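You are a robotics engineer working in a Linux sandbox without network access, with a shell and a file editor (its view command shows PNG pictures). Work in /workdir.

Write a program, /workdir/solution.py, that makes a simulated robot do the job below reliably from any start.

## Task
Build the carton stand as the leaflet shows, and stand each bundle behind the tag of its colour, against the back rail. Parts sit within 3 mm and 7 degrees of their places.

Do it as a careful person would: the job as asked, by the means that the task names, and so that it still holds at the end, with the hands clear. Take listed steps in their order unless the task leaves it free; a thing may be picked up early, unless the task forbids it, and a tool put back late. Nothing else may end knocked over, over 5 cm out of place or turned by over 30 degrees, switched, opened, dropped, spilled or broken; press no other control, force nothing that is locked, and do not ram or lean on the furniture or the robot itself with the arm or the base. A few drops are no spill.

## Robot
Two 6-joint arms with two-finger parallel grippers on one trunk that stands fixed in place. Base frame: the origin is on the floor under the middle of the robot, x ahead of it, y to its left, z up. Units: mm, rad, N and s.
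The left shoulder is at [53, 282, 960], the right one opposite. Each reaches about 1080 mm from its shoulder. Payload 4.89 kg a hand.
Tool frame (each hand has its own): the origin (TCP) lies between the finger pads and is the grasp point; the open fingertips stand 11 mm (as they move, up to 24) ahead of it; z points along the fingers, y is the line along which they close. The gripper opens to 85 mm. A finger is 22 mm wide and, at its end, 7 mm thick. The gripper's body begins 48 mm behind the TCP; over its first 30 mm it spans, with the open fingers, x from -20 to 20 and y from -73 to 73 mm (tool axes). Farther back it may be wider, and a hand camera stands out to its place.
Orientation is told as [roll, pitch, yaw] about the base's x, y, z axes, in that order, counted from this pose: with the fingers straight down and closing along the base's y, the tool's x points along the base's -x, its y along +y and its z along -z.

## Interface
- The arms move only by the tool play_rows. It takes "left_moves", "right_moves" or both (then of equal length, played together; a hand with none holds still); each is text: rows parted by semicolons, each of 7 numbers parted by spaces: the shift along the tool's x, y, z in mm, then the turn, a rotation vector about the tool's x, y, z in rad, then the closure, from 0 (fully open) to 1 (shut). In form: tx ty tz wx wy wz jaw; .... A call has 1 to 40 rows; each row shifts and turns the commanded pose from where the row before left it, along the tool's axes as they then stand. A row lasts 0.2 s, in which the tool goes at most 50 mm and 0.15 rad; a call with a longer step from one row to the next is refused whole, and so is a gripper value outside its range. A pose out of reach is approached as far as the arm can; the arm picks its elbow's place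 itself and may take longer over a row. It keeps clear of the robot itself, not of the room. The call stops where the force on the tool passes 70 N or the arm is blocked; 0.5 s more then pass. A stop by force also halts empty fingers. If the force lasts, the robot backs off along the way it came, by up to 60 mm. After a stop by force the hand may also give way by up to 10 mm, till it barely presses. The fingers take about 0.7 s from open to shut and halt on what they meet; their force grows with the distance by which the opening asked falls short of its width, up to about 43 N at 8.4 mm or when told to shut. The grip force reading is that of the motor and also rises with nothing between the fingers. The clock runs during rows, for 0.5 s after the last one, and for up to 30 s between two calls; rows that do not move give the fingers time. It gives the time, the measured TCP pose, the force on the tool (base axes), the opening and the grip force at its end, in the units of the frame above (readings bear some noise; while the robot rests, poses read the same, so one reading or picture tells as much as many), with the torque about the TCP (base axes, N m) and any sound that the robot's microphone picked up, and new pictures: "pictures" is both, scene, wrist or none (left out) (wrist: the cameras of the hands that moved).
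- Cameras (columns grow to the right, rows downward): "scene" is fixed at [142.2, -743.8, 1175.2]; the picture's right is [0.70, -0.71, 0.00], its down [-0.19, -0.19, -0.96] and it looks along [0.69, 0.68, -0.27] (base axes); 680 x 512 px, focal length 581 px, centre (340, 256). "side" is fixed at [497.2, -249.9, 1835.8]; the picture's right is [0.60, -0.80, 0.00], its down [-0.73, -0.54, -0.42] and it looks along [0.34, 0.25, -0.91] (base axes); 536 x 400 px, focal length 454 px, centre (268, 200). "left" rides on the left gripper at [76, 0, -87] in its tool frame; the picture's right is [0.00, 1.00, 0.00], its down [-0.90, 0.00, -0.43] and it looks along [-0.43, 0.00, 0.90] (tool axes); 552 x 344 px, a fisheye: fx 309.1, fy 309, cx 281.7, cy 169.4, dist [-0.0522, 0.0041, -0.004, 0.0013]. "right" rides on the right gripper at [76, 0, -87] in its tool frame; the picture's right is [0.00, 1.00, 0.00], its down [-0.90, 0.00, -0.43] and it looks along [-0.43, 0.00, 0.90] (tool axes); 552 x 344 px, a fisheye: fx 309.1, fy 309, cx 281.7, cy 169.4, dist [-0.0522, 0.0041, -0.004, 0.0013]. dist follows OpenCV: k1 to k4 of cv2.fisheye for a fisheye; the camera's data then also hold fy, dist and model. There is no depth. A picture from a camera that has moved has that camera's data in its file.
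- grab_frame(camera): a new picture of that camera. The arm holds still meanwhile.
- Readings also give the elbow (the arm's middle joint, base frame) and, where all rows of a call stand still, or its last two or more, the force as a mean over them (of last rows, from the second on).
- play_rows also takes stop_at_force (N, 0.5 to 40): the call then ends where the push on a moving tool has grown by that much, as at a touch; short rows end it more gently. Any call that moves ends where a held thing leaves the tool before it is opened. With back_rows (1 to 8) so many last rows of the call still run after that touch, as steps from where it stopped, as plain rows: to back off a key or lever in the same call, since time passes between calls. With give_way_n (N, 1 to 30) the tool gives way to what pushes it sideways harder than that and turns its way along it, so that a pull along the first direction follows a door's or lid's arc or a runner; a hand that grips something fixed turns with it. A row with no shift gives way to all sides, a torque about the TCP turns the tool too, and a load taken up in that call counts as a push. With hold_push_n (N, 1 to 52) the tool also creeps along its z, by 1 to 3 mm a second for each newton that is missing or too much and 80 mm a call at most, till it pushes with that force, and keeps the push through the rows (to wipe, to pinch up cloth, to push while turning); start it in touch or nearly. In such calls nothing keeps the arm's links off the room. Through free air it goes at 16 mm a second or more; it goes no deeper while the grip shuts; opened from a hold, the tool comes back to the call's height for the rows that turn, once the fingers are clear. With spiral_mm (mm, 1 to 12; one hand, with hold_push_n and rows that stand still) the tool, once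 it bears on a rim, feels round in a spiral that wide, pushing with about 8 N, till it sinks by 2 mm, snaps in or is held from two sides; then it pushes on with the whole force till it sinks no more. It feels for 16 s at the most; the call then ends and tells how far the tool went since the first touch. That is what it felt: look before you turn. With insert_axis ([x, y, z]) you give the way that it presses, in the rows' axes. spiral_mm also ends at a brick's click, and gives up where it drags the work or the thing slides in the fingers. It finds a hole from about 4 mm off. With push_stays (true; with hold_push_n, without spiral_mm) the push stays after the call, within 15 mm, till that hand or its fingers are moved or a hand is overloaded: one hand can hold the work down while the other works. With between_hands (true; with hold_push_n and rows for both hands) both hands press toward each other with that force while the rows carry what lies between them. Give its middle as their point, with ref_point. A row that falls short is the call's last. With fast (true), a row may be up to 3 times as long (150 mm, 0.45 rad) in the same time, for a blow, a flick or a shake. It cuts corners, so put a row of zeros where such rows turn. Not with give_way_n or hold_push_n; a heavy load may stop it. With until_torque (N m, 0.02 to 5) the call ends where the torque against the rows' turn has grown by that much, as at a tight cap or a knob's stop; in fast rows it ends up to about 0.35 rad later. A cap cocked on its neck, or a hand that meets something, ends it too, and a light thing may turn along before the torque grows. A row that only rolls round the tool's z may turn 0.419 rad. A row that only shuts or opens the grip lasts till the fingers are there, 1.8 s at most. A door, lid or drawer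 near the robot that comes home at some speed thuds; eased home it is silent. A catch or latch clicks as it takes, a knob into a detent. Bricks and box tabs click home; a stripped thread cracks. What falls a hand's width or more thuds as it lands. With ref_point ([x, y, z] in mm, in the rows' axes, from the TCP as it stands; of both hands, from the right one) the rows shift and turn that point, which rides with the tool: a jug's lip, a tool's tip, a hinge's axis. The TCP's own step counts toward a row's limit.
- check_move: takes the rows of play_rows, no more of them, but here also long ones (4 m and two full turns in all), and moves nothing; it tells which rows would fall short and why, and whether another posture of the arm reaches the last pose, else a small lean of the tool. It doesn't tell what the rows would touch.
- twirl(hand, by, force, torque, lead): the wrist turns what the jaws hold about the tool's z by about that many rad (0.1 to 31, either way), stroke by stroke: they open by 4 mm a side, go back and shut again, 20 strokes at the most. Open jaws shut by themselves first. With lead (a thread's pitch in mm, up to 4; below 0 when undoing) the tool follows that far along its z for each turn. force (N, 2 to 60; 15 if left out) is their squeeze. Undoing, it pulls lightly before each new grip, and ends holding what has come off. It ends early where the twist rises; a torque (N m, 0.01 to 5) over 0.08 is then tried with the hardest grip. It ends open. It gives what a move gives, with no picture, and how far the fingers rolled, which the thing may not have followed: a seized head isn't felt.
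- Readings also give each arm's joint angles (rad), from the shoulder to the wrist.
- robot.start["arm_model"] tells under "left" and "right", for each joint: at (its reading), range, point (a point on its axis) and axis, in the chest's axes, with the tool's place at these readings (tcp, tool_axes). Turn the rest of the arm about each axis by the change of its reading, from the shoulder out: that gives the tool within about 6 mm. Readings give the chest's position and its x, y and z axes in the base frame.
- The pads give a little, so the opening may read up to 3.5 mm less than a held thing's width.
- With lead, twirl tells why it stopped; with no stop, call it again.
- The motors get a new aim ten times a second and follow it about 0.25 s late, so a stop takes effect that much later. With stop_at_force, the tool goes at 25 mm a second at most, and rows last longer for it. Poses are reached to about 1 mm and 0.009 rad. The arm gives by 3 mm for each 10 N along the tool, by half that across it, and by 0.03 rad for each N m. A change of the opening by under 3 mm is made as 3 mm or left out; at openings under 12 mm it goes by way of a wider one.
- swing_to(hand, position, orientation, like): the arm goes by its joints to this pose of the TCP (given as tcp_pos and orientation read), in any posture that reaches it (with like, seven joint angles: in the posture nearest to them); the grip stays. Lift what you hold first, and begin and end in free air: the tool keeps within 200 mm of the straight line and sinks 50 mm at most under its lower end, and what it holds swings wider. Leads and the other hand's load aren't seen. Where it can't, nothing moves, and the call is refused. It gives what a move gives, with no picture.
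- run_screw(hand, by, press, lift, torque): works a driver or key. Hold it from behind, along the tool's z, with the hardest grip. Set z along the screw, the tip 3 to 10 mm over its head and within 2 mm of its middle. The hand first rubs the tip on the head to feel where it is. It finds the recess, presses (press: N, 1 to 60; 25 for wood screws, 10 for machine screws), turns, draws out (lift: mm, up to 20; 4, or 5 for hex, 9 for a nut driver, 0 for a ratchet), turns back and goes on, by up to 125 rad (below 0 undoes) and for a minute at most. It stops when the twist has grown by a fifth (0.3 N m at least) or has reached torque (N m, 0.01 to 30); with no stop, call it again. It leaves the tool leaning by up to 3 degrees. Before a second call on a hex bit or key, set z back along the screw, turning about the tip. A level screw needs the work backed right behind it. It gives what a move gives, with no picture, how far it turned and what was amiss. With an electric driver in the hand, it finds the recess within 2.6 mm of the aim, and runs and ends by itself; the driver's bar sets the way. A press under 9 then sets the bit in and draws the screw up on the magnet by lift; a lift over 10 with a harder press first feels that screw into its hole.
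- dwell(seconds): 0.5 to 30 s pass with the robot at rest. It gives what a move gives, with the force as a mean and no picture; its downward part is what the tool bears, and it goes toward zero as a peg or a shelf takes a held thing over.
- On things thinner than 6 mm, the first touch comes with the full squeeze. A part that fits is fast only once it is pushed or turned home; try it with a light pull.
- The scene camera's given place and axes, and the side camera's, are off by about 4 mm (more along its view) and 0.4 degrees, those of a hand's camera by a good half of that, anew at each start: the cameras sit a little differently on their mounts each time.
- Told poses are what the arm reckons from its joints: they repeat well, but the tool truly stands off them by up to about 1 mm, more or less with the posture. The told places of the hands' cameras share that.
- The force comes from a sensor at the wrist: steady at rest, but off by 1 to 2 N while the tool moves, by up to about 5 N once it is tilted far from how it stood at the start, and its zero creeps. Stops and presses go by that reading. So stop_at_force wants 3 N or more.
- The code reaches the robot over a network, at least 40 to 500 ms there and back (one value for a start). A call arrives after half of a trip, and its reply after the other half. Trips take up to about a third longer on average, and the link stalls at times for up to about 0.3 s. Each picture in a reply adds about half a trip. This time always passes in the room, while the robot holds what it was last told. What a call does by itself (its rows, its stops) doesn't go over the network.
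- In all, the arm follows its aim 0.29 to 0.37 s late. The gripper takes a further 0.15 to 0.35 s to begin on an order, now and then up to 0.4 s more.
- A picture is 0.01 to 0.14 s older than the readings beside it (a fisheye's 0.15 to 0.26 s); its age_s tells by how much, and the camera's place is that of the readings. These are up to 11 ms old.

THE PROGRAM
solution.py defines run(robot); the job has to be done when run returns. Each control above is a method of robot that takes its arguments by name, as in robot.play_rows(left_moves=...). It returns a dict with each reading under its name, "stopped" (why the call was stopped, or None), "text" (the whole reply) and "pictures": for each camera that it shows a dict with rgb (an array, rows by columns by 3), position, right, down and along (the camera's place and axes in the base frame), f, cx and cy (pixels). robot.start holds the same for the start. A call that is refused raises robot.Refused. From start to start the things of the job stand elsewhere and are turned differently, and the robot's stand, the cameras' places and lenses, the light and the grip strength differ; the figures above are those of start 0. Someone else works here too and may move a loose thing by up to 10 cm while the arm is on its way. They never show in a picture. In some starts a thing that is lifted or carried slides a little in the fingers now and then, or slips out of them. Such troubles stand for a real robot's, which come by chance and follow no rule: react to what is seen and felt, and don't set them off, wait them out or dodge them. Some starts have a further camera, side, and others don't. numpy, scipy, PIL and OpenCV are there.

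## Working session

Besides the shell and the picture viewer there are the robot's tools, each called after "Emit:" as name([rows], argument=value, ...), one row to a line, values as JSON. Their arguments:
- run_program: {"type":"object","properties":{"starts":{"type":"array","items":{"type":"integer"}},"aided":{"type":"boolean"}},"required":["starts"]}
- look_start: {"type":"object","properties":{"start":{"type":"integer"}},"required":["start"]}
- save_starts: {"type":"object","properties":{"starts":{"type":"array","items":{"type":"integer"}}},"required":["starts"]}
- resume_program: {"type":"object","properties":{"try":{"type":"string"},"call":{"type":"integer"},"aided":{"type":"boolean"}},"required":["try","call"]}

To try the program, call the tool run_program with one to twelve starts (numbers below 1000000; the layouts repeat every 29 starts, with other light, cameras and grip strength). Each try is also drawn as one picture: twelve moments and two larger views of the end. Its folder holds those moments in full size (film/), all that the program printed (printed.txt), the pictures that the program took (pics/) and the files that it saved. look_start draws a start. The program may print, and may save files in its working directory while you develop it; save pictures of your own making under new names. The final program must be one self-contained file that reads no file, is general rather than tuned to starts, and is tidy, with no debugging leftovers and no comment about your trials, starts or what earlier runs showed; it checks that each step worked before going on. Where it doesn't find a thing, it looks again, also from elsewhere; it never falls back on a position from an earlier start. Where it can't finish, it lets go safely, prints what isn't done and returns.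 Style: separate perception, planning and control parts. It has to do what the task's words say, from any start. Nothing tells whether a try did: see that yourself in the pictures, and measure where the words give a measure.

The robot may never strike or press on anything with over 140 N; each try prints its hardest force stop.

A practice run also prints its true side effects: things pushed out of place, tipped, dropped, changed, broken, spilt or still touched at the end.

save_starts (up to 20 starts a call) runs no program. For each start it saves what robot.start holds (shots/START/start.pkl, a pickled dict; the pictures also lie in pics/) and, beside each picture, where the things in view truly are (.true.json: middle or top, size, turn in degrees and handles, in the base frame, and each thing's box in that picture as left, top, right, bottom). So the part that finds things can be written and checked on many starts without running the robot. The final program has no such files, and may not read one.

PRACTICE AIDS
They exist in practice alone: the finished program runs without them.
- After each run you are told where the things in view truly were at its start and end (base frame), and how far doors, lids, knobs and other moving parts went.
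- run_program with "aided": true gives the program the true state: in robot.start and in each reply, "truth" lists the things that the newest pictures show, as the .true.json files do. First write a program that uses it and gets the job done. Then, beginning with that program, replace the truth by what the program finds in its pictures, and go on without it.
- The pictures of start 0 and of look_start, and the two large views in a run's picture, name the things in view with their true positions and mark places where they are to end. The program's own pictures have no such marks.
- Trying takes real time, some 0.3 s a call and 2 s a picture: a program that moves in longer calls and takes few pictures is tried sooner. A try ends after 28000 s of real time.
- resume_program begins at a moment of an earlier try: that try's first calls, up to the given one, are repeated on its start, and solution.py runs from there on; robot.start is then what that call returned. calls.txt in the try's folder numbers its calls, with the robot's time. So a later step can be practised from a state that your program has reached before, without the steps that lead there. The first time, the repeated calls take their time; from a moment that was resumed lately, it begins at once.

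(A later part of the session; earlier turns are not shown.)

```bash
cd /workdir; grep -n "red bundle\|bundle red" runs/019_start34/log.txt | cut -c1-230 | tail -40; echo; tail -75 runs/019_start34/log.txt | cut -c1-200
```

```text
114:[ 73   176s]    fit bundle red [67, 69, 65, 63] sup 0.82 n 350 moved [-0.12 -0.01  0.19 -0.06  0.05 -0.  ] to [ 824.49 -377.67  758.46]
115:[ 73   176s]    fit bundle red [67, 69, 65, 63] sup 0.82 n 347 moved [-0.29 -0.07  0.33 -0.13  0.08 -0.03] to [ 824.32 -377.72  758.6 ]
116:[ 73   176s]    fit bundle red [67, 69, 65, 63] sup 0.82 n 347 moved [-0.33 -0.24  0.39 -0.22  0.09 -0.05] to [ 824.28 -377.89  758.67]
137:[ 73   176s] PART red bundle [ 824.49 -377.67  758.27   -0.      0.     -0.11]  
230:[145   347s]    fit bundle red [139, 141, 137, 135] sup 1.00 n 237 moved [-0.03 -0.02  0.15 -0.05  0.05 -0.01] to [ 824.47 -377.68  758.42]
250:[153   366s] PART red bundle [ 824.47 -377.68  758.27   -0.      0.     -0.12]  
391:[259   644s]    fit bundle red [253, 255, 251, 249] sup 1.00 n 287 moved [ 0.08 -0.05  0.19 -0.07  0.04 -0.05] to [ 824.55 -377.73  758.47]
411:[267   664s] PART red bundle [ 824.55 -377.73  758.27   -0.      0.     -0.18]  
462:[286   718s]    fit bundle red [282, 284, 286] sup 0.67 n 9 moved [-0.19 -0.13  0.    0.   -0.01 -0.07] to [ 824.36 -377.87  758.27]
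463:[286   718s]    fit bundle red [282, 284, 286] sup 0.88 n 8 moved [-1.32 -0.94  0.   -0.    0.   -0.85] to [ 823.23 -378.68  758.27]
464:[286   718s]    fit bundle red [282, 284, 286] sup 0.88 n 8 moved [-0.92 -0.66  0.    0.12 -0.17 -0.72] to [ 823.63 -378.39  758.27]
479:[286   718s] PART red bundle [ 824.55 -377.73  758.27   -0.      0.     -0.18]  
502:[296   744s]    fit bundle red [292, 294, 296] sup 0.78 n 9 moved [-0.15 -0.11  0.    0.   -0.01 -0.06] to [ 824.4  -377.84  758.27]
503:[296   744s]    fit bundle red [292, 294, 296] sup 0.88 n 8 moved [-0.92 -0.66  0.   -0.    0.   -0.59] to [ 823.63 -378.39  758.27]
504:[296   744s]    fit bundle red [292, 294, 296] sup 0.78 n 9 moved [-0.88 -0.63  0.   -0.01  0.02 -0.55] to [ 823.67 -378.36  758.27]
519:[296   744s] PART red bundle [ 824.55 -377.73  758.27   -0.      0.     -0.18]  
543:[307   782s]    fit bundle red [305, 307, 303] sup 0.95 n 58 moved [-0.12 -0.17  0.07  0.01 -0.02 -0.13] to [ 824.43 -377.91  758.34]
558:[307   782s] PART red bundle [ 824.43 -377.91  758.27    0.     -0.     -0.31]  
598:[319   811s]    fit bundle red [315, 317, 319] sup 0.82 n 11 moved [-0.21 -0.14  0.    0.01 -0.01 -0.07] to [ 824.22 -378.05  758.27]
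599:[319   811s]    fit bundle red [315, 317, 319] sup 0.91 n 11 moved [-0.72 -0.56  0.    0.   -0.   -0.91] to [ 823.7  -378.47  758.27]
600:[319   811s]    fit bundle red [315, 317, 319] sup 0.82 n 11 moved [-0.03 -0.03  0.    0.29 -0.39 -0.58] to [ 824.4  -377.94  758.28]
615:[319   811s] PART red bundle [ 824.43 -377.91  758.27    0.     -0.     -0.31]  
689:[368   934s] PICK red bundle    right cost  8.2 site [  0.   0. 123.] w34 tilt  0 roll   -7 str 677 room 9.0 open 52 at [ 824. -378.  893.] cpu 2.1
692:[371   943s]    fit bundle red [371] sup 1.00 n 56 moved [ 0.36  0.57  0.06 -0.03  0.04  0.23] to [ 824.78 -377.34  758.34]
696:[374   952s] PUT  red bundle    right cost  6.8 site [  0.   0. 123.] w34 tilt  0 roll   10 str 747 room 1.8 open 39 lean 0 cpu 0.1
700:[378   960s]    fit bundle red [377, 378] sup 1.00 n 179 moved [-0.25 -0.33  0.75 -0.18  0.1  -0.13] to [ 845.98 -149.16  860.52]
702:[378   960s]    fit bundle red [377, 378] sup 1.00 n 178 moved [-0.22 -0.59  0.98 -0.28  0.1  -0.22] to [ 846.01 -149.42  860.74]
704:[378   960s]    fit bundle red [377, 378] sup 1.00 n 178 moved [-0.24 -0.58  8.86 -0.25  0.11 -0.23] to [ 845.99 -149.39  860.63]
706:[378   960s]    fit bundle red [377, 378] sup 1.00 n 178 moved [-0.24 -0.6  16.76 -0.25  0.11 -0.22] to [ 845.99 -149.39  860.52]
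708:[378   960s]    fit bundle red [377, 378] sup 0.62 n 164 moved [-0.11 -0.66 21.01 -0.08  0.23  0.11] to [ 846.12 -149.44  855.77]
710:[378   960s]    fit bundle red [377, 378] sup 1.00 n 178 moved [ 24.21  -0.65  -1.53  -0.33 -11.36  -0.22] to [ 846.01 -149.44  860.73]
712:[378   960s]    fit bundle red [377, 378] sup 1.00 n 178 moved [-24.67  -0.49  -1.43  -0.21  11.56  -0.23] to [ 846.   -149.37  860.73]
714:[378   960s]    fit bundle red [377, 378] sup 0.10 n 153 moved [ 8.98 -1.56 -2.57 -1.76 -5.22 -0.46] to [ 801.74 -150.31  869.54]
716:[378   960s]    fit bundle red [377, 378] sup 1.00 n 178 moved [-53.69  -0.46 -11.27  -0.17  25.85  -0.24] to [ 846.07 -149.42  860.63]
723:[385   977s]    fit bundle red [384, 385] sup 1.00 n 143 moved [ 0.14 -0.31  0.5   0.03  0.16 -0.09] to [ 845.67 -149.2   780.77]
724:[385   977s] SEAT red bundle [ 0.27 -0.28  1.02 -0.2   0.19 -0.08] base [835.02 -70.9  780.27   0.    -0.    -0.09] 
814:[433  1095s]    fit bundle red [427, 429, 423, 425] sup 0.52 n 477 moved [-15.58  -2.75   0.14  -0.11   0.12   1.46] to [ 829.92 -151.74  781.43]
815:[433  1095s]    fit bundle red [427, 429, 423, 425] sup 0.53 n 487 moved [-16.16  -1.98  -0.51  -0.13   0.34   2.32] to [ 829.34 -150.97  780.78]
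823:[433  1095s]    fit bundle red [427, 429, 423, 425] sup 0.11 n 230 moved [-2.08  0.57  0.58  0.17  0.11 -2.53] to [ 843.29 -148.58  781.87]
838:[433  1095s] PART red bundle [ 845.36 -149.14  781.29   -0.2     0.19   -0.18] seat OK

[413  1052s]    fit bundle blue [412, 413] sup 1.00 n 210 moved [ 18.46  -0.34  -1.94  -0.15 -11.23   0.31] to [867.25 -44.55 860.81]
[413  1052s]    fit base yellow [412, 413] sup 0.72 n 537 moved [-0.08  0.08  0.31  0.13  0.   -0.01] to [834.88 -70.59 780.58]
[413  1052s]    fit bundle blue [412, 413] sup 1.00 n 210 moved [-20.07   0.05  -2.01   0.02  11.68   0.34] to [867.27 -44.57 860.8 ]
[413  1052s]    fit base yellow [412, 413] sup 0.73 n 522 moved [-0.27 -1.21  0.44  0.11  0.03 -0.03] to [834.69 -71.89 780.71]
[413  1052s]    fit bundle blue [412, 413] sup 0.14 n 119 moved [ 4.26 -1.44  3.57 -2.81 -3.86 -1.08] to [830.13 -45.42 874.02]
[413  1052s]    fit base yellow [412, 413] sup 0.72 n 550 moved [-0.14 -0.2   0.38  0.14  0.02 -0.02] to [834.82 -70.88 780.66]
[413  1052s]    fit bundle blue [412, 413] sup 0.31 n 147 moved [-29.99   1.29 -12.44   0.63  18.51  -0.48] to [880.26 -43.59 858.13]
[414  1061s]    play right 21 {'stop_at_force': 5} at [858.7 -45.  891.3] err [-0.91 -0.22 -0.21  0.01  0.16 -0.1 ] F [ 1.6 -0.3 -0.8] gap 34.1 11.9  
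[415  1064s]    play right 6 {'stop_at_force': 4} at [863.2 -45.2 890.8] err [-0.91 -0.41 -0.71  0.01  0.16 -0.1 ] F [ 1.  -0.9 -1.3] gap 34.1 11.7  
[416  1066s]    play right 5 {'stop_at_force': 5} at [863.3 -45.  889.9] err [-0.81 -0.21  1.89  0.01  0.16 -0.1 ] F [ 0.9 -0.6  1. ] gap 34.1 11.5 stopped in row 5 (right hand): the force on the tool
[417  1068s]    play right 3  at [863.3 -45.  890. ] err [ 0.    0.    0.1  -0.   -0.   -0.11] F [ 1.2 -0.4  0.1] gap 39.6 0.1  
[418  1070s]    play right 8  at [854.4 -44.4 939. ] err [-0.22  0.59 -0.14 -0.   -0.   -0.11] F [ 1.9 -0.8 -0.6] gap 39.6 0.1  
[420  1070s]    fit base yellow [419, 420] sup 0.82 n 645 moved [ 0.13  0.08  0.26  0.05 -0.04 -0.01] to [835.09 -70.5  780.54]
[420  1070s]    fit bundle blue [419, 420] sup 0.99 n 145 moved [-0.68 -0.28  0.23  0.03  0.15 -0.18] to [864.83 -44.92 780.5 ]
[420  1070s]    fit base yellow [419, 420] sup 0.82 n 645 moved [ 0.06  0.13  0.53  0.09 -0.08 -0.02] to [835.02 -70.45 780.8 ]
[420  1070s]    fit bundle blue [419, 420] sup 0.99 n 145 moved [-1.12 -0.78  0.67 -0.27  0.29 -0.29] to [864.38 -45.42 780.94]
[420  1070s] SEAT blue bundle [-0.82 -0.36 -0.08 -0.02  0.18 -0.16] base [835.09 -70.5  780.27   0.    -0.    -0.12] 
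[421  1074s]    play right 5  at [854.2 -44.5 967.7] err [-0.2  -0.1  -0.57  0.   -0.   -0.  ] F [ 1.5  0.1 -0.7] gap 39.6 0.0  
[422  1077s]    play right 7  at [ 734.7 -110.6  972.1] err [-0.17 -0.1   0.14 -0.11 -0.18  0.08] F [ 2.1 -0.1 -0.5] gap 39.6 0.0  
[424  1080s]    play right 10  at [ 764.  -351.2  972.4] err [-0.87 -0.7   0.44 -0.11 -0.13  0.08] F [ 1.2  0.4 -0.5] gap 39.6 0.0  
[426  1083s]    play right 5  at [ 684.6 -350.4  972.7] err [-0.27  0.1   0.74 -0.11 -0.18  0.08] F [ 1.7  0.6 -0.4] gap 39.6 0.1  
[428  1088s]    play left 17  at [735.2 -30.3 971.8] err [ 0.33  0.2  -0.16 -0.11  0.22 -0.14] F [0.9 1.4 1.8] gap 24.1 0.0  
[430  1092s]    play left 10  at [764.2 209.5 972.4] err [-0.67 -0.    0.44  0.   -0.24  0.29] F [0.4 0.7 2.4] gap 24.1 0.1  
[432  1095s]    play left 5  at [684.9 209.6 972.1] err [ 0.03  0.1   0.14  0.   -0.24  0.29] F [1.2 1.1 2.3] gap 24.1 0.1  
[433  1095s]    fit base yellow [425, 431, 423, 429] sup 0.79 n 1739 moved [-0.24 -0.19  0.01  0.08 -0.03  0.03] to [834.85 -70.69 780.29]
[433  1095s]    fit base yellow [425, 431, 423, 429] sup 0.79 n 1742 moved [-0.33 -0.27  0.04  0.13 -0.04  0.02] to [834.76 -70.77 780.32]
[433  1095s]    fit hoop dark [427, 431, 433, 429] sup 1.00 n 8 moved [ 0.06  0.25 -0.   -0.    0.   -0.14] to [859.53 -70.86 759.88]
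[433  1095s]    fit hoop dark [427, 431, 433, 429] sup 0.59 n 56 moved [ 5.7  -0.88 -0.01  0.07 -0.    3.4 ] to [866.06 -19.54 759.89]
[433  1095s]    fit hoop dark [427, 431, 433, 429] sup 0.91 n 57 moved [ 4.46  4.25 -1.24  3.98  0.87  5.41] to [864.82 -14.41 758.66]
[433  1095s]    fit hoop dark [429, 431, 433, 423] sup 0.63 n 55 moved [ 0.01  0.31 -0.   -0.01 -0.    0.07] to [ 859.35 -122.28  759.86]
[433  1095s]    fit hoop dark [429, 431, 433, 423] sup 0.81 n 43 moved [2.16 2.63 0.07 0.03 0.01 2.99] to [ 861.5  -119.97  759.93]
[433  1095s]    fit hoop dark [429, 431, 433, 423] sup 0.80 n 46 moved [0.39 2.68 0.83 0.21 0.99 2.8 ] to [ 859.73 -119.91  760.69]
[433  1095s]    fit hoop dark [423, 429, 433, 431] sup 0.66 n 202 moved [-0.37 -0.39 -0.14  0.01 -0.01 -0.16] to [860.07  32.59 759.68]
[433  1095s]    fit hoop dark [423, 429, 433, 431] sup 0.68 n 205 moved [-0.88 -0.68 -0.07  0.03 -0.03 -0.17] to [859.56  32.3  759.75]
[433  1095s]    fit hoop dark [423, 429, 433, 431] sup 0.67 n 207 moved [-0.26 -0.39 -0.32  0.24 -0.59 -0.11] to [860.18  32.59 759.5 ]
[433  1095s]    fit hoop dark [431, 433, 427, 425] sup 0.82 n 109 moved [ 0.   -0.13 -0.09 -0.02 -0.    0.07] to [ 859.21 -175.03  759.64]
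[433  1095s]    fit hoop dark [431, 433, 427, 425] sup 0.80 n 111 moved [ 0.06 -0.22 -0.24 -0.08 -0.01  0.11] to [ 859.27 -175.13  759.5 ]
[433  1095s]    fit hoop dark [431, 433, 427, 425] sup 0.82 n 113 moved [-0.2  -1.06 -1.58 -1.34  0.7   0.25] to [ 859.01 -175.97  758.16]
[433  1095s]    fit rail grey [423, 429, 425, 431] sup 1.00 n 36 moved [ 0.18 -0.04  0.21  0.01  0.   -0.1 ] to [946.73 -71.12 780.25]
[433  1095s]    fit tag green [433, 431, 423, 429] sup 0.91 n 211 moved [-0.06  0.18  0.1   0.    0.02  0.13] to [729.32   7.28 759.89]
[433  1095s]    fit tag green [433, 431, 423, 429] sup 0.97 n 211 moved [-0.21  0.54  0.35  0.01  0.05  0.17] to [729.17   7.64 760.15]
[433  1095s]    fit tag blue [431, 433, 423, 429] sup 0.98 n 187 moved [-0.06 -0.31  0.25  0.02  0.01 -0.1 ] to [728.83 -44.65 760.46]
[433  1095s]    fit tag orange [425, 427, 429, 423] sup 0.98 n 194 moved [-0.12  0.06  0.25 -0.    0.02 -0.32] to [729.21 -96.03 760.25]
[433  1095s]    fit tag red [427, 425, 429, 423] sup 0.96 n 178 moved [ 0.1   0.1   0.05 -0.    0.01  0.1 ] to [ 728.89 -148.19  760.55]
[433  1095s]    fit bundle green [427, 423, 433, 431] sup 0.98 n 251 moved [-0.23 -0.28  0.16  0.02 -0.04 -0.12] to [875.63   7.17 780.34]
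[433  1095s]    fit bundle blue [423, 429, 433, 431] sup 0.98 n 229 moved [-0.35 -0.18  0.23 -0.   -0.04 -0.24] to [864.22 -45.27 780.43]
[433  1095s]    fit bundle orange [431, 433, 423, 429] sup 0.94 n 249 moved [-0.49 -0.43 -0.1   0.05 -0.06 -0.05] to [855.22 -97.89 780.66]
[433  1095s]    fit bundle red [427, 429, 423, 425] sup 0.52 n 477 moved [-15.58  -2.75   0.14  -0.11   0.12   1.46] to [ 829.92 -151.74  781.43]
[433  1095s]    fit bundle red [427, 429, 423, 425] sup 0.53 n 487 moved [-16.16  -1.98  -0.51  -0.13   0.34   2.32] to [ 829.34 -150.97  780.78]
[433  1095s]    fit base yellow [427, 423, 433, 431] sup 0.80 n 1660 moved [-0.1  -0.13  0.01  0.03  0.06 -0.05] to [834.75 -70.82 780.28]
[433  1095s]    fit bundle green [427, 423, 433, 431] sup 0.98 n 252 moved [ 0.27 -0.31  0.05  0.02 -0.12 -0.06] to [876.12   7.14 780.24]
[433  1095s]    fit base yellow [423, 429, 433, 431] sup 0.83 n 1735 moved [-0.   -0.05 -0.05  0.09  0.05  0.02] to [834.75 -70.86 780.23]
[433  1095s]    fit bundle blue [423, 429, 433, 431] sup 0.98 n 224 moved [-0.24 -0.09  0.28 -0.03 -0.05 -0.23] to [864.25 -45.33 780.48]
[433  1095s]    fit base yellow [431, 433, 423, 429] sup 0.83 n 1695 moved [-0.02  0.03  0.11  0.04  0.04  0.  ] to [834.73 -70.84 780.38]
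[433  1095s]    fit bundle orange [431, 433, 423, 429] sup 0.93 n 254 moved [ 0.05 -0.62 -0.43  0.05 -0.12 -0.06] to [855.66 -98.26 780.33]
[433  1095s]    fit base yellow [427, 429, 423, 425] sup 0.86 n 1410 moved [0.09 0.21 0.   0.05 0.03 0.03] to [834.82 -70.63 780.27]
[433  1095s]    fit bundle red [427, 429, 423, 425] sup 0.11 n 230 moved [-2.08  0.57  0.58  0.17  0.11 -2.53] to [ 843.29 -148.58  781.87]
[433  1095s] PART base [834.73 -70.84 780.27   0.     0.    -0.1 ]  
[433  1095s] PART hoop 1 [859.35 -71.26 759.88  -0.07  -0.15  -0.37] seat OK
[433  1095s] PART hoop 2 [860.26 -18.81 759.9   -0.     0.11  -0.3 ] seat OK
[433  1095s] PART hoop 3 [ 859.2  -122.75  759.86   -0.15   -0.15   -0.24] seat OK
[433  1095s] PART hoop 4 [860.36  32.82 759.82  -0.29   0.06  -0.11] seat OK
[433  1095s] PART hoop 5 [ 859.05 -175.06  759.74   -0.08   -0.19   -0.24] seat OK
[433  1095s] PART back rail [946.44 -71.27 780.04  -0.17  -0.03  -0.16] seat OK
[433  1095s] PART green tag [729.29   6.99 759.79  -0.13   0.13  -0.17] seat OK
[433  1095s] PART blue tag [728.79 -44.45 760.21  -0.17   0.43  -0.14] seat OK
[433  1095s] PART orange tag [729.2  -96.21 760.    -0.18   0.01  -0.19] seat OK
[433  1095s] PART red tag [ 728.64 -148.4   760.5    -0.15    0.22   -0.08] seat OK
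[433  1095s] PART green bundle [876.07   7.14 780.22  -0.28  -0.08  -0.17] seat OK
[433  1095s] PART blue bundle [864.23 -45.3  780.51  -0.14   0.09  -0.52] seat OK
[433  1095s] PART orange bundle [855.66 -98.26 780.26  -0.22   0.01  -0.2 ] seat OK
[433  1095s] PART red bundle [ 845.36 -149.14  781.29   -0.2     0.19   -0.18] seat OK
[434  1102s]    play left 12  at [ 440.1  420.  1039.3] err [ 0.1   0.    1.03  0.23 -0.   -0.23] F [0.5 0.9 0.7] gap 24.1 0.1  
[435  1106s]    play right 10  at [ 439.2 -419.  1038.8] err [-0.8   1.    0.53  0.17 -0.   -0.23] F [2.  0.4 0.1] gap 39.6 0.1  
[435  1106s] END cpu 80 clock 1106
```

View /workdir/runs/019_start34/film.png

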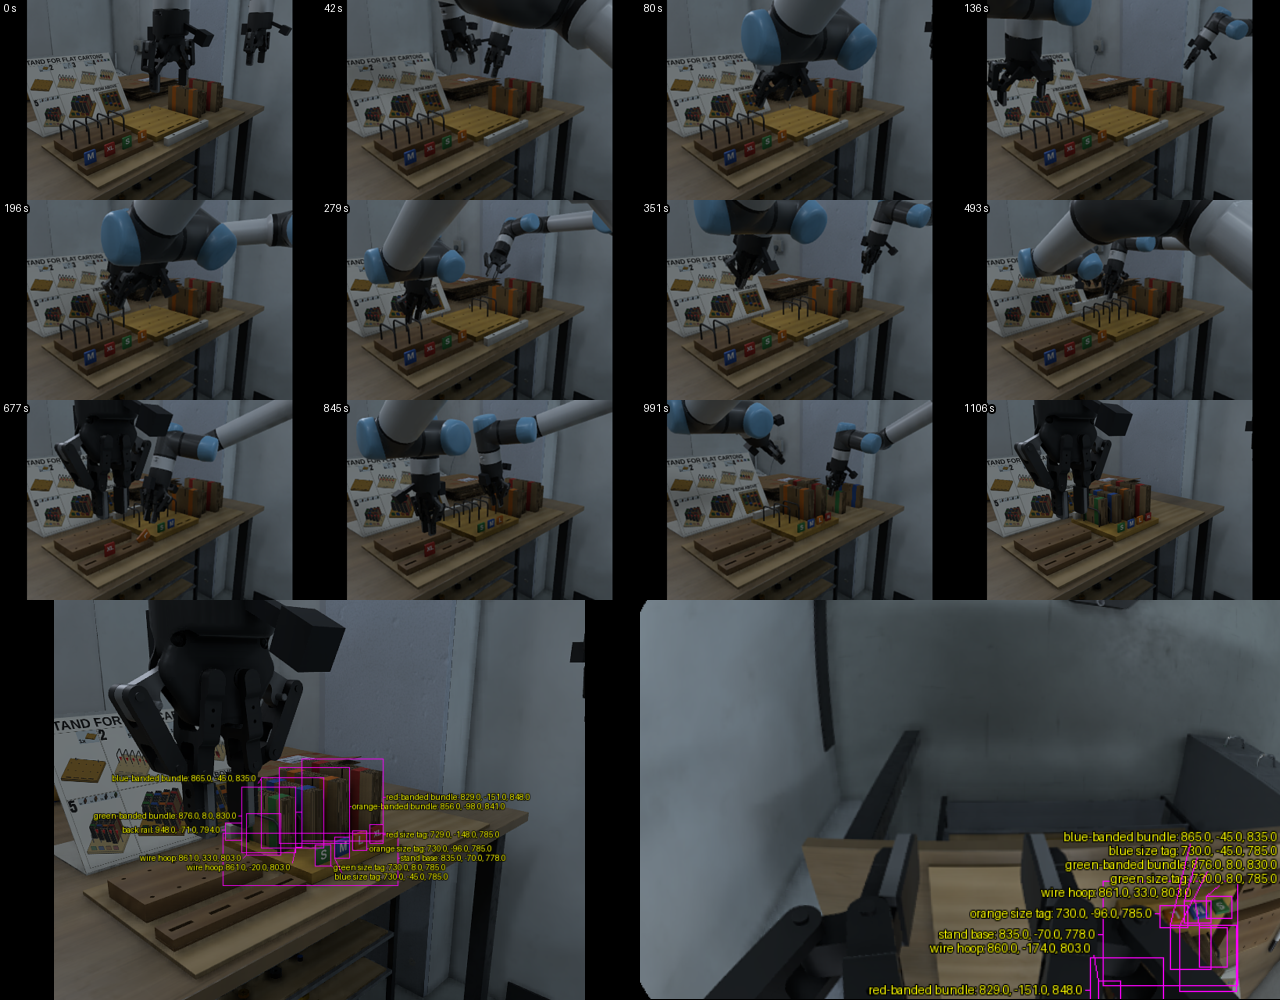

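```bash
cd /workdir; sed -n 716,775p runs/019_start34/log.txt | cut -c1-210; cat dev/replay.py; sed -n 1,40p runs/019_start34/log.txt | cut -c1-200
```

```text
[378   960s]    fit bundle red [377, 378] sup 1.00 n 178 moved [-53.69  -0.46 -11.27  -0.17  25.85  -0.24] to [ 846.07 -149.42  860.63]
[379   968s]    play right 20 {'stop_at_force': 5} at [ 842.6 -149.   916.3] err [ 1.09  0.22 -0.31 -0.13  0.22 -0.17] F [ 1.  -0.2 -1. ] gap 34.1 12.0  
[380   971s]    play right 6 {'stop_at_force': 4} at [ 846.1 -149.3  916.8] err [ 0.09 -0.07  0.19 -0.13  0.22 -0.17] F [ 0.5 -0.6 -1. ] gap 34.1 12.1  
[381   972s]    play right 5 {'stop_at_force': 5} at [ 846.1 -149.2  915.6] err [ 0.09  0.03  2.49 -0.25  0.22 -0.17] F [ 0.3 -0.4  0.7] gap 34.1 12.4 stopped in row 5 (right hand): the force on the tool change
[382   975s]    play right 3  at [ 846.2 -149.2  915.6] err [ 0.1   0.    0.    0.11 -0.   -0.  ] F [ 0.6 -0.2  0.9] gap 39.6 0.1  
[383   977s]    play right 8  at [ 846.4 -149.2  965.7] err [ 0.3   0.    0.1   0.11 -0.   -0.  ] F [ 0.6  0.8 -0.6] gap 39.6 0.1  
[385   977s]    fit base yellow [384, 385] sup 0.92 n 817 moved [-0.11 -0.02 -0.22  0.22 -0.03 -0.01] to [835.02 -70.9  780.06]
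[385   977s]    fit bundle red [384, 385] sup 1.00 n 143 moved [ 0.14 -0.31  0.5   0.03  0.16 -0.09] to [ 845.67 -149.2   780.77]
[385   977s] SEAT red bundle [ 0.27 -0.28  1.02 -0.2   0.19 -0.08] base [835.02 -70.9  780.27   0.    -0.    -0.09] 
[385   977s] PICK green bundle  right cost  3.0 site [ 0.  0. 87.] w34 tilt 10 roll   -2 str 629 room 9.0 open 52 at [ 822. -311.  857.] cpu 0.2
[386   982s]    play right 13  at [ 813.7 -311.2  906.1] err [ 0.28  0.06 -0.37 -0.11  0.09  0.19] F [1.2 0.4 0.1] gap 39.6 0.0  
[387   985s]    play right 3  at [ 813.7 -311.1  906.1] err [ 0.17  0.14 -0.22 -0.07  0.05  0.12] F [1.4 0.5 0. ] gap 52.8 0.0  
[388   985s]    fit bundle green [388] sup 1.00 n 56 moved [ 0.35  0.17  0.15 -0.01  0.07  0.07] to [ 824.56 -311.13  758.43]
[389   989s]    play right 12 {'stop_at_force': 6} at [ 822.9 -311.   857. ] err [ 0.45  0.13 -0.23 -0.11  0.09  0.13] F [ 1.9 -0.1  0.3] gap 52.4 0.0  
[390   991s]    play right 3  at [ 822.9 -311.   857.3] err [ 0.45  0.13  0.07 -0.11  0.09  0.13] F [ 1.9 -0.1  0.2] gap 34.1 12.2  
[391   993s]    play right 5 {'stop_at_force': 15} at [ 822.8 -311.3  877.1] err [ 0.35 -0.17 -0.13 -0.11  0.09  0.13] F [ 1.9 -0.2 -1.2] gap 34.1 11.6  
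[391   993s] PUT  green bundle  right cost  1.6 site [ 0.  0. 87.] w34 tilt 10 roll   20 str 786 room 8.8 open 52 lean 0 cpu 0.0
[392   997s]    play left 17  at [ 441.3  420.4 1037.7] err [ 1.3   0.4  -0.57 -0.23 -0.11 -0.11] F [0.4 0.6 1.2] gap 24.1 0.0  
[393  1004s]    play right 28  at [874.8   6.6 960.4] err [ 1.27 -0.44  1.17  0.11 -0.2   0.11] F [ 1.7 -0.3 -0.3] gap 34.1 11.5  
[394  1009s]    play left 16  at [862.2 147.1 974.9] err [-0.06 -0.17 -1.03  0.13  0.19 -0.12] F [0.7 0.9 0.7] gap 24.1 0.0  
[396  1009s]    fit base yellow [395, 396] sup 0.93 n 723 moved [-0.04  0.28  0.01  0.07 -0.06 -0.04] to [834.98 -70.62 780.28]
[396  1009s]    fit bundle green [395, 396] sup 1.00 n 203 moved [-0.01 -0.29  0.17 -0.02  0.05 -0.07] to [877.14   6.5  861.62]
[397  1015s]    play right 20 {'stop_at_force': 5} at [870.2   7.6 881.3] err [ 0.92  0.25  0.1   0.03 -0.09  0.08] F [ 1.3 -0.6 -0.4] gap 34.1 12.2  
[398  1018s]    play right 6 {'stop_at_force': 4} at [873.6   7.7 880.9] err [-0.18  0.36 -0.3   0.03  0.02  0.08] F [ 0.3  0.2 -1.3] gap 34.1 11.8  
[399  1020s]    play right 5 {'stop_at_force': 5} at [873.9   7.8 879.2] err [0.12 0.46 1.5  0.03 0.02 0.08] F [1.7 0.8 2.9] gap 34.1 12.3  
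[400  1022s]    play right 3  at [873.7   7.7 877.3] err [-0.08  0.36 -0.4   0.03  0.02  0.08] F [ 2.   0.3 -0.2] gap 52.4 0.1  
[401  1025s]    play right 8  at [865.    7.5 925.9] err [-0.1   0.14 -1.04  0.03  0.02  0.08] F [ 1.4 -0.6 -1.1] gap 52.4 0.0  
[403  1025s]    fit base yellow [402, 403] sup 0.86 n 727 moved [-0.02 -0.06  0.15  0.04 -0.05  0.06] to [834.96 -70.67 780.43]
[403  1025s]    fit bundle green [402, 403] sup 0.99 n 184 moved [ 0.29  0.18  0.15 -0.24  0.05  0.01] to [875.95   7.47 780.43]
[403  1025s] SEAT green bundle [ 0.39  0.2  -0.09 -0.28  0.1  -0.06] base [834.96 -70.67 780.27   0.    -0.    -0.07] 
[403  1025s] PICK blue bundle   right cost  6.9 site [ 0.  0. 97.] w34 tilt 10 roll  -12 str 623 room 9.0 open 52 at [ 823. -443.  867.] cpu 0.5
[404  1032s]    play right 23  at [ 812.4 -443.5  914.6] err [-1.47 -0.09 -1.87  0.11 -0.08  0.14] F [ 1.2 -0.4 -0.1] gap 52.4 0.0  
[405  1034s]    play right 3  at [ 812.5 -443.5  914.7] err [ 0.1  0.   0.1 -0.  -0.  -0. ] F [ 1.3 -0.6  0. ] gap 52.4 0.0  
[406  1034s]    fit bundle blue [406] sup 1.00 n 56 moved [ 0.24  0.26  0.09 -0.    0.06 -0.  ] to [ 824.9  -443.18  758.36]
[407  1038s]    play right 13 {'stop_at_force': 6} at [ 823.3 -443.4  867.6] err [ 0.5  -0.23  0.37  0.11 -0.08 -0.49] F [1.4 0.1 0.5] gap 52.4 0.1  
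[408  1040s]    play right 3  at [ 823.3 -443.3  867.7] err [ 0.5  -0.13  0.47  0.11 -0.08 -0.37] F [1.  0.1 0.6] gap 34.1 11.6  
[409  1043s]    play right 6 {'stop_at_force': 15} at [ 823.4 -443.1  887.2] err [ 0.6   0.07 -0.03  0.11 -0.08 -0.37] F [ 1.5 -0.4 -1.9] gap 34.1 12.1  
[409  1043s] PUT  blue bundle   right cost  5.5 site [ 0.  0. 97.] w34 tilt 10 roll   17 str 755 room 2.2 open 39 lean 0 cpu 0.0
[410  1050s]    play right 30  at [865.8 -44.4 969.9] err [ 2.42  0.31  0.67  0.11 -0.08 -0.43] F [ 0.6 -0.4 -0.6] gap 34.1 11.9  
[411  1052s]    play left 5  at [853.4  96.7 977.4] err [ 0.28  0.44 -0.53  0.13  0.19 -0.12] F [ 1.5  1.7 -0.2] gap 24.1 0.1  
[413  1052s]    fit base yellow [412, 413] sup 0.73 n 534 moved [-0.    0.09  0.13  0.07 -0.03 -0.03] to [834.96 -70.58 780.4 ]
[413  1052s]    fit bundle blue [412, 413] sup 1.00 n 210 moved [-0.71 -0.12 -0.12 -0.03  0.22  0.29] to [867.36 -44.53 860.73]
[413  1052s]    fit base yellow [412, 413] sup 0.72 n 538 moved [-0.09  0.07  0.31  0.13  0.   -0.02] to [834.87 -70.6  780.59]
[413  1052s]    fit bundle blue [412, 413] sup 1.00 n 210 moved [-0.81 -0.16 -0.04 -0.07  0.23  0.33] to [867.26 -44.57 860.81]
[413  1052s]    fit base yellow [412, 413] sup 0.72 n 538 moved [-0.09  0.08  0.26  0.13  0.   -0.02] to [834.87 -70.6  780.53]
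[413  1052s]    fit bundle blue [412, 413] sup 1.00 n 210 moved [-0.81 -0.18  7.9  -0.07  0.23  0.33] to [867.26 -44.57 860.75]
[413  1052s]    fit base yellow [412, 413] sup 0.72 n 538 moved [-0.09  0.07  0.22  0.13  0.   -0.02] to [834.87 -70.6  780.49]
[413  1052s]    fit bundle blue [412, 413] sup 1.00 n 210 moved [-0.8  -0.19 15.83 -0.07  0.23  0.33] to [867.27 -44.57 860.68]
[413  1052s]    fit base yellow [412, 413] sup 0.72 n 553 moved [-0.08  0.28  0.33  0.15 -0.01 -0.01] to [834.88 -70.39 780.6 ]
[413  1052s]    fit bundle blue [412, 413] sup 0.50 n 153 moved [-0.76 -0.26  9.97  0.06  0.22  0.3 ] to [867.31 -44.62 845.82]
[413  1052s]    fit base yellow [412, 413] sup 0.72 n 538 moved [-0.09  0.08  0.31  0.14  0.01 -0.02] to [834.87 -70.59 780.58]
[413  1052s]    fit bundle blue [412, 413] sup 1.00 n 210 moved [ 18.46  -0.34  -1.94  -0.15 -11.23   0.31] to [867.25 -44.55 860.81]
[413  1052s]    fit base yellow [412, 413] sup 0.72 n 537 moved [-0.08  0.08  0.31  0.13  0.   -0.01] to [834.88 -70.59 780.58]
[413  1052s]    fit bundle blue [412, 413] sup 1.00 n 210 moved [-20.07   0.05  -2.01   0.02  11.68   0.34] to [867.27 -44.57 860.8 ]
[413  1052s]    fit base yellow [412, 413] sup 0.73 n 522 moved [-0.27 -1.21  0.44  0.11  0.03 -0.03] to [834.69 -71.89 780.71]
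[413  1052s]    fit bundle blue [412, 413] sup 0.14 n 119 moved [ 4.26 -1.44  3.57 -2.81 -3.86 -1.08] to [830.13 -45.42 874.02]
[413  1052s]    fit base yellow [412, 413] sup 0.72 n 550 moved [-0.14 -0.2   0.38  0.14  0.02 -0.02] to [834.82 -70.88 780.66]
[413  1052s]    fit bundle blue [412, 413] sup 0.31 n 147 moved [-29.99   1.29 -12.44   0.63  18.51  -0.48] to [880.26 -43.59 858.13]
[414  1061s]    play right 21 {'stop_at_force': 5} at [858.7 -45.  891.3] err [-0.91 -0.22 -0.21  0.01  0.16 -0.1 ] F [ 1.6 -0.3 -0.8] gap 34.1 11.9  
[415  1064s]    play right 6 {'stop_at_force': 4} at [863.2 -45.2 890.8] err [-0.91 -0.41 -0.71  0.01  0.16 -0.1 ] F [ 1.  -0.9 -1.3] gap 34.1 11.7  
from util import *
class Run:
    def __init__(s,name):
        s.dir=glob.glob(f'/workdir/runs/{name}*')[0];s.snaps=pickle.load(open(s.dir+'/snaps.pkl','rb'))
    def scene(s,n):
        d=s.snaps[n];sc=Scene()
        for h,(t,g,f) in d['arms'].items(): sc.arms[h].tool,sc.arms[h].gap,sc.arms[h].camera_fix=t,g,f
        for p in sc.parts:
            p.pose,lv,p.seat,h=d['parts'][p.name];p.holder=Boxes(*h)
            if p is sc.base: sc.level=lv
            if 'more' in d: p.goal,p.picked_at,p.lost_at=d['more'][p.name]
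        for h,(nm,g) in d.get('held',{}).items(): sc.arms[h].held,sc.arms[h].grip=part(sc,nm),Grip(*g)
        if 'spread' in d: sc.spread,sc.taken_stock=d['spread'],d['stock']
        else:
            full=[k for k in sorted(s.snaps) if all(v[0] is not None for v in s.snaps[k]['parts'].values())]
            if full and full[0]<n: sc.spread,sc.taken_stock=s.scene(full[0]).spread,True
        if sc.base.pose is not None: sc.fence_in()
        return sc
    def file(s,n):
        fs=sorted(f for f in glob.glob(s.dir+'/pics/*.png') if '/000_' not in f and f.endswith(('left.png','right.png')))
        return fs[len(fs)-len(s.snaps)+sorted(s.snaps).index(n)]
    def view(s,n,fix_from=None):
        sc=s.scene(n);h=s.snaps[n]['hand'];f=s.file(n)
        if fix_from: sc.arms[h].camera_fix=s.snaps[fix_from]['arms'][h][2]
        d=json.load(open(f[:-4]+'.json'));d['rgb']=cv2.imread(f)[...,::-1].copy()
        v=View(d,sc.arms[h],sc);v.n=n;return v
    def show(s,ns,cols=2,scale=1.5,at=None):
        ims=[]
        for n in ns:
            sc=s.scene(at or n);v=s.view(n)
            im=draw(v,[(p.shape,p.pose) for p in sc.located()],Boxes.joined(p.holder for p in sc.parts),s=scale)
            cv2.putText(im,str(n)+v.hand,(4,16),0,.6,(0,255,255),1);ims.append(im)
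        tile(ims,cols)
def part(sc,name): return [p for p in sc.parts if p.name==name][0]
if __name__=='__main__':
    r=Run(sys.argv[1]);ns=list(map(int,sys.argv[2:]));r.show(ns,2 if len(ns)<=4 else 3,1.5 if len(ns)<=4 else 1)
[  1     3s]    play right 11  at [ 719.8    0.  1119. ] err [-0.78  0.   -0.45 -0.   -0.13 -0.29] F [ 1.4  0.3 -1.6] gap 85.2 0.1  
[  3     7s]    play right 7  at [ 768.8  -69.9 1019.5] err [ 0.36 -0.1   0.19  0.06 -0.01  0.19] F [ 1.3 -0.2 -1. ] gap 85.2 0.1  
[  5    12s]    play right 17  at [ 836.   -67.  1027.7] err [ 0.11  0.52 -0.79 -0.    0.11  0.1 ] F [ 1.3 -0.2  1.1] gap 85.2 0.1  
[  7    18s]    play right 18  at [656.2 -69.9 952.7] err [ 0.17 -0.1  -0.34  0.16  0.08 -0.01] F [ 2.6 -0.5 -2.2] gap 85.2 0.0  
[  9    23s]    play right 18  at [835.5 -58.6 971.9] err [-0.39  0.44 -0.08  0.11 -0.   -0.22] F [ 0.6  0.3 -0.1] gap 85.2 0.1  
[ 11    33s]    play right 37  at [ 806.1 -122.6  962.7] err [ 0.72  0.04  0.17  0.05 -0.16 -0.01] F [ 1.6  0.3 -0.3] gap 85.2 0.1  
[ 13    37s]    play left 11  at [776.7  55.8 986.4] err [-0.48 -0.44 -0.29 -0.02  0.22  0.11] F [0.1 0.8 1.1] gap 85.2 0.1  
[ 15    42s]    play left 18  at [ 835.8   -6.8 1020.6] err [-0.09 -0.04  0.11 -0.18  0.   -0.1 ] F [0.4 0.1 0.5] gap 85.2 0.1  
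[ 17    50s]    play right 24  at [ 441.1 -420.4 1035.5] err [ 1.1  -0.4   1.09 -0.    0.11  0.23] F [1.1 0.4 0.3] gap 85.2 0.1  
[ 18    54s]    play left 19  at [656.5 -70.3 952.4] err [ 0.47 -0.5  -0.64  0.08 -0.21  0.08] F [0.5 0.6 3.4] gap 85.2 0.0  
[ 20    60s]    play left 17  at [836.3 -29.6 968.5] err [ 0.41 -0.02  0.4  -0.24  0.17 -0.17] F [-0.1 -0.1  0.5] gap 85.2 0.1  
[ 22    65s]    play left 17  at [775.1 -69.7 963.3] err [ 0.22  0.1   0.77  0.   -0.18  0.21] F [0.5 0.4 2. ] gap 85.2 0.1  
[ 23    65s]    fit base yellow [4, 6, 8, 10, 12, 14, 16, 19, 21, 23] sup 1.00 n 2156 moved [-1.14 -0.59  3.86 -0.07  0.14  0.07] to [834.75 -70.39 780.27]
[ 23    65s] mounts {'left': array([ 1.93, -0.37,  0.15, -0.1 ,  0.19,  0.18]), 'right': array([-0.9 , -0.47, -3.63, -0.23, -0.03, -0.06])}
[ 24    73s]    play left 33  at [734.1 -30.7 972.2] err [-0.43 -0.31  0.24  0.   -0.24 -0.  ] F [-0.1  0.3  1.5] gap 85.2 0.1  
[ 26    77s]    play left 10  at [764.7 209.6 972. ] err [ 0.17 -0.01  0.04 -0.11 -0.24 -0.03] F [-0.5  0.   1.5] gap 85.2 0.0  
[ 28    80s]    play left 7  at [636.4 209.4 955.9] err [ 0.11 -0.21  0.88 -0.   -0.19 -0.11] F [0.3 0.4 2.6] gap 85.2 0.0  
[ 30    85s]    play right 14  at [ 708.1 -111.  1023.6] err [ 0.8  -0.61  0.43 -0.   -0.13 -0.23] F [ 0.9 -0.4 -0.6] gap 85.2 0.1  
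[ 32    88s]    play right 10  at [ 738.  -350.8 1023.6] err [ 0.7  -0.41  0.43 -0.   -0.13 -0.23] F [ 1.4  0.  -0.8] gap 85.2 0.1  
[ 34    92s]    play right 7  at [ 635.8 -351.   956. ] err [-0.49 -0.61  0.98 -0.1   0.09  0.11] F [ 1.5 -1.2 -1.8] gap 85.2 0.0  
[ 35    92s]    fit base yellow [33, 27, 31, 25] sup 0.97 n 943 moved [ 0.09 -0.14 -0.17 -0.04  0.09  0.02] to [834.84 -70.53 780.1 ]
[ 35    92s]    fit bundle red [35, 33, 25, 31] sup 0.65 n 423 moved [-1.15 -2.24 -0.08 -0.05  0.03 -0.04] to [ 824.69 -377.77  758.19]
[ 35    92s]    fit bundle red [35, 25, 33, 31] sup 0.63 n 423 moved [10.49  0.77 -0.01 -0.05  0.06 -0.11] to [ 824.33 -377.76  758.26]
[ 35    92s]    fit bundle orange [35, 31, 25, 33] sup 0.99 n 612 moved [-1.29 -2.16  0.05 -0.12  0.05 -0.21] to [ 824.55 -245.69  758.32]
[ 35    92s]    fit bundle green [25, 35, 31, 33] sup 0.60 n 241 moved [-1.61 -1.75  0.24  0.02  0.09 -0.47] to [ 824.22 -311.28  758.52]
[ 35    92s]    fit bundle green [35, 25, 33, 31] sup 0.60 n 241 moved [ 1.36 10.07  0.23 -0.03  0.1  -0.47] to [ 824.19 -311.46  758.5 ]
[ 35    92s]    fit rail grey [25, 35, 29, 31] sup 0.99 n 362 moved [ 0.19 -0.61  0.    0.04  0.02 -0.08] to [670.02 -70.14 758.28]
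[ 35    92s]    fit hoop dark [31, 29, 25, 27] sup 0.94 n 326 moved [ 2.05  1.77 -0.77 -0.07  0.08 -0.1 ] to [854.89 199.24 761.31]
[ 35    92s]    fit hoop dark [31, 25, 29, 27] sup 0.93 n 325 moved [ 2.2   0.77 -0.62 -0.1   0.12 -0.16] to [855.04 244.24 761.45]
[ 35    92s]    fit hoop dark [31, 29, 25, 27] sup 0.92 n 352 moved [ 2.05  0.8  -0.69  0.02  0.06 -0.19] to [854.89 154.27 761.39]
[ 35    92s]    fit hoop dark [31, 25, 29, 27] sup 0.94 n 334 moved [ 4.2   1.77 -0.73 -0.07  0.12 -0.12] to [855.04 289.24 761.34]
[ 35    92s]    fit hoop dark [31, 25, 29, 27] sup 0.96 n 323 moved [-0.01 -0.2  -0.67 -0.01  0.05 -0.2 ] to [854.83 109.27 761.4 ]
[ 35    92s]    fit bundle red [35, 25, 33, 31] sup 0.74 n 372 moved [-1.16 -2.26 -0.08 -0.06  0.03 -0.05] to [ 824.68 -377.79  758.2 ]
[ 35    92s]    fit bundle red [25, 33, 35, 31] sup 0.50 n 292 moved [ 0.12 -1.75  0.16 -0.1  -0.04 -0.56] to [ 720.96 -377.28  758.43]
[ 35    92s]    fit bundle red [35, 25, 33, 31] sup 0.76 n 372 moved [10.62  0.79 -0.02 -0.05  0.05 -0.07] to [ 824.46 -377.74  758.25]
[ 35    92s]    fit bundle blue [29, 31, 35, 33] sup 0.99 n 304 moved [-1.39 -1.81  0.16 -0.04 -0.05 -0.16] to [ 824.45 -443.34  758.43]
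[ 35    92s]    fit bundle green [25, 35, 31, 33] sup 0.60 n 241 moved [-1.61 -1.75  0.24  0.02  0.09 -0.47] to [ 824.22 -311.28  758.52]
[ 35    92s]    fit bundle green [35, 25, 33, 31] sup 0.60 n 241 moved [ 1.36 10.07  0.23 -0.03  0.1  -0.47] to [ 824.19 -311.46  758.5 ]
[ 35    92s]    fit bundle green [25, 35, 31, 33] sup 0.60 n 241 moved [-1.61 -1.75  0.24  0.02  0.09 -0.47] to [ 824.22 -311.28  758.52]
[ 35    92s]    fit bundle green [35, 25, 33, 31] sup 0.60 n 241 moved [ 1.36 10.07  0.23 -0.03  0.1  -0.47] to [ 824.19 -311.46  758.5 ]
```

```bash
cd /workdir/dev; export OMP_NUM_THREADS=1; python replay.py 019_start34 385 396 403 413 420 423 425 427 431
```

```text
(no output)
```

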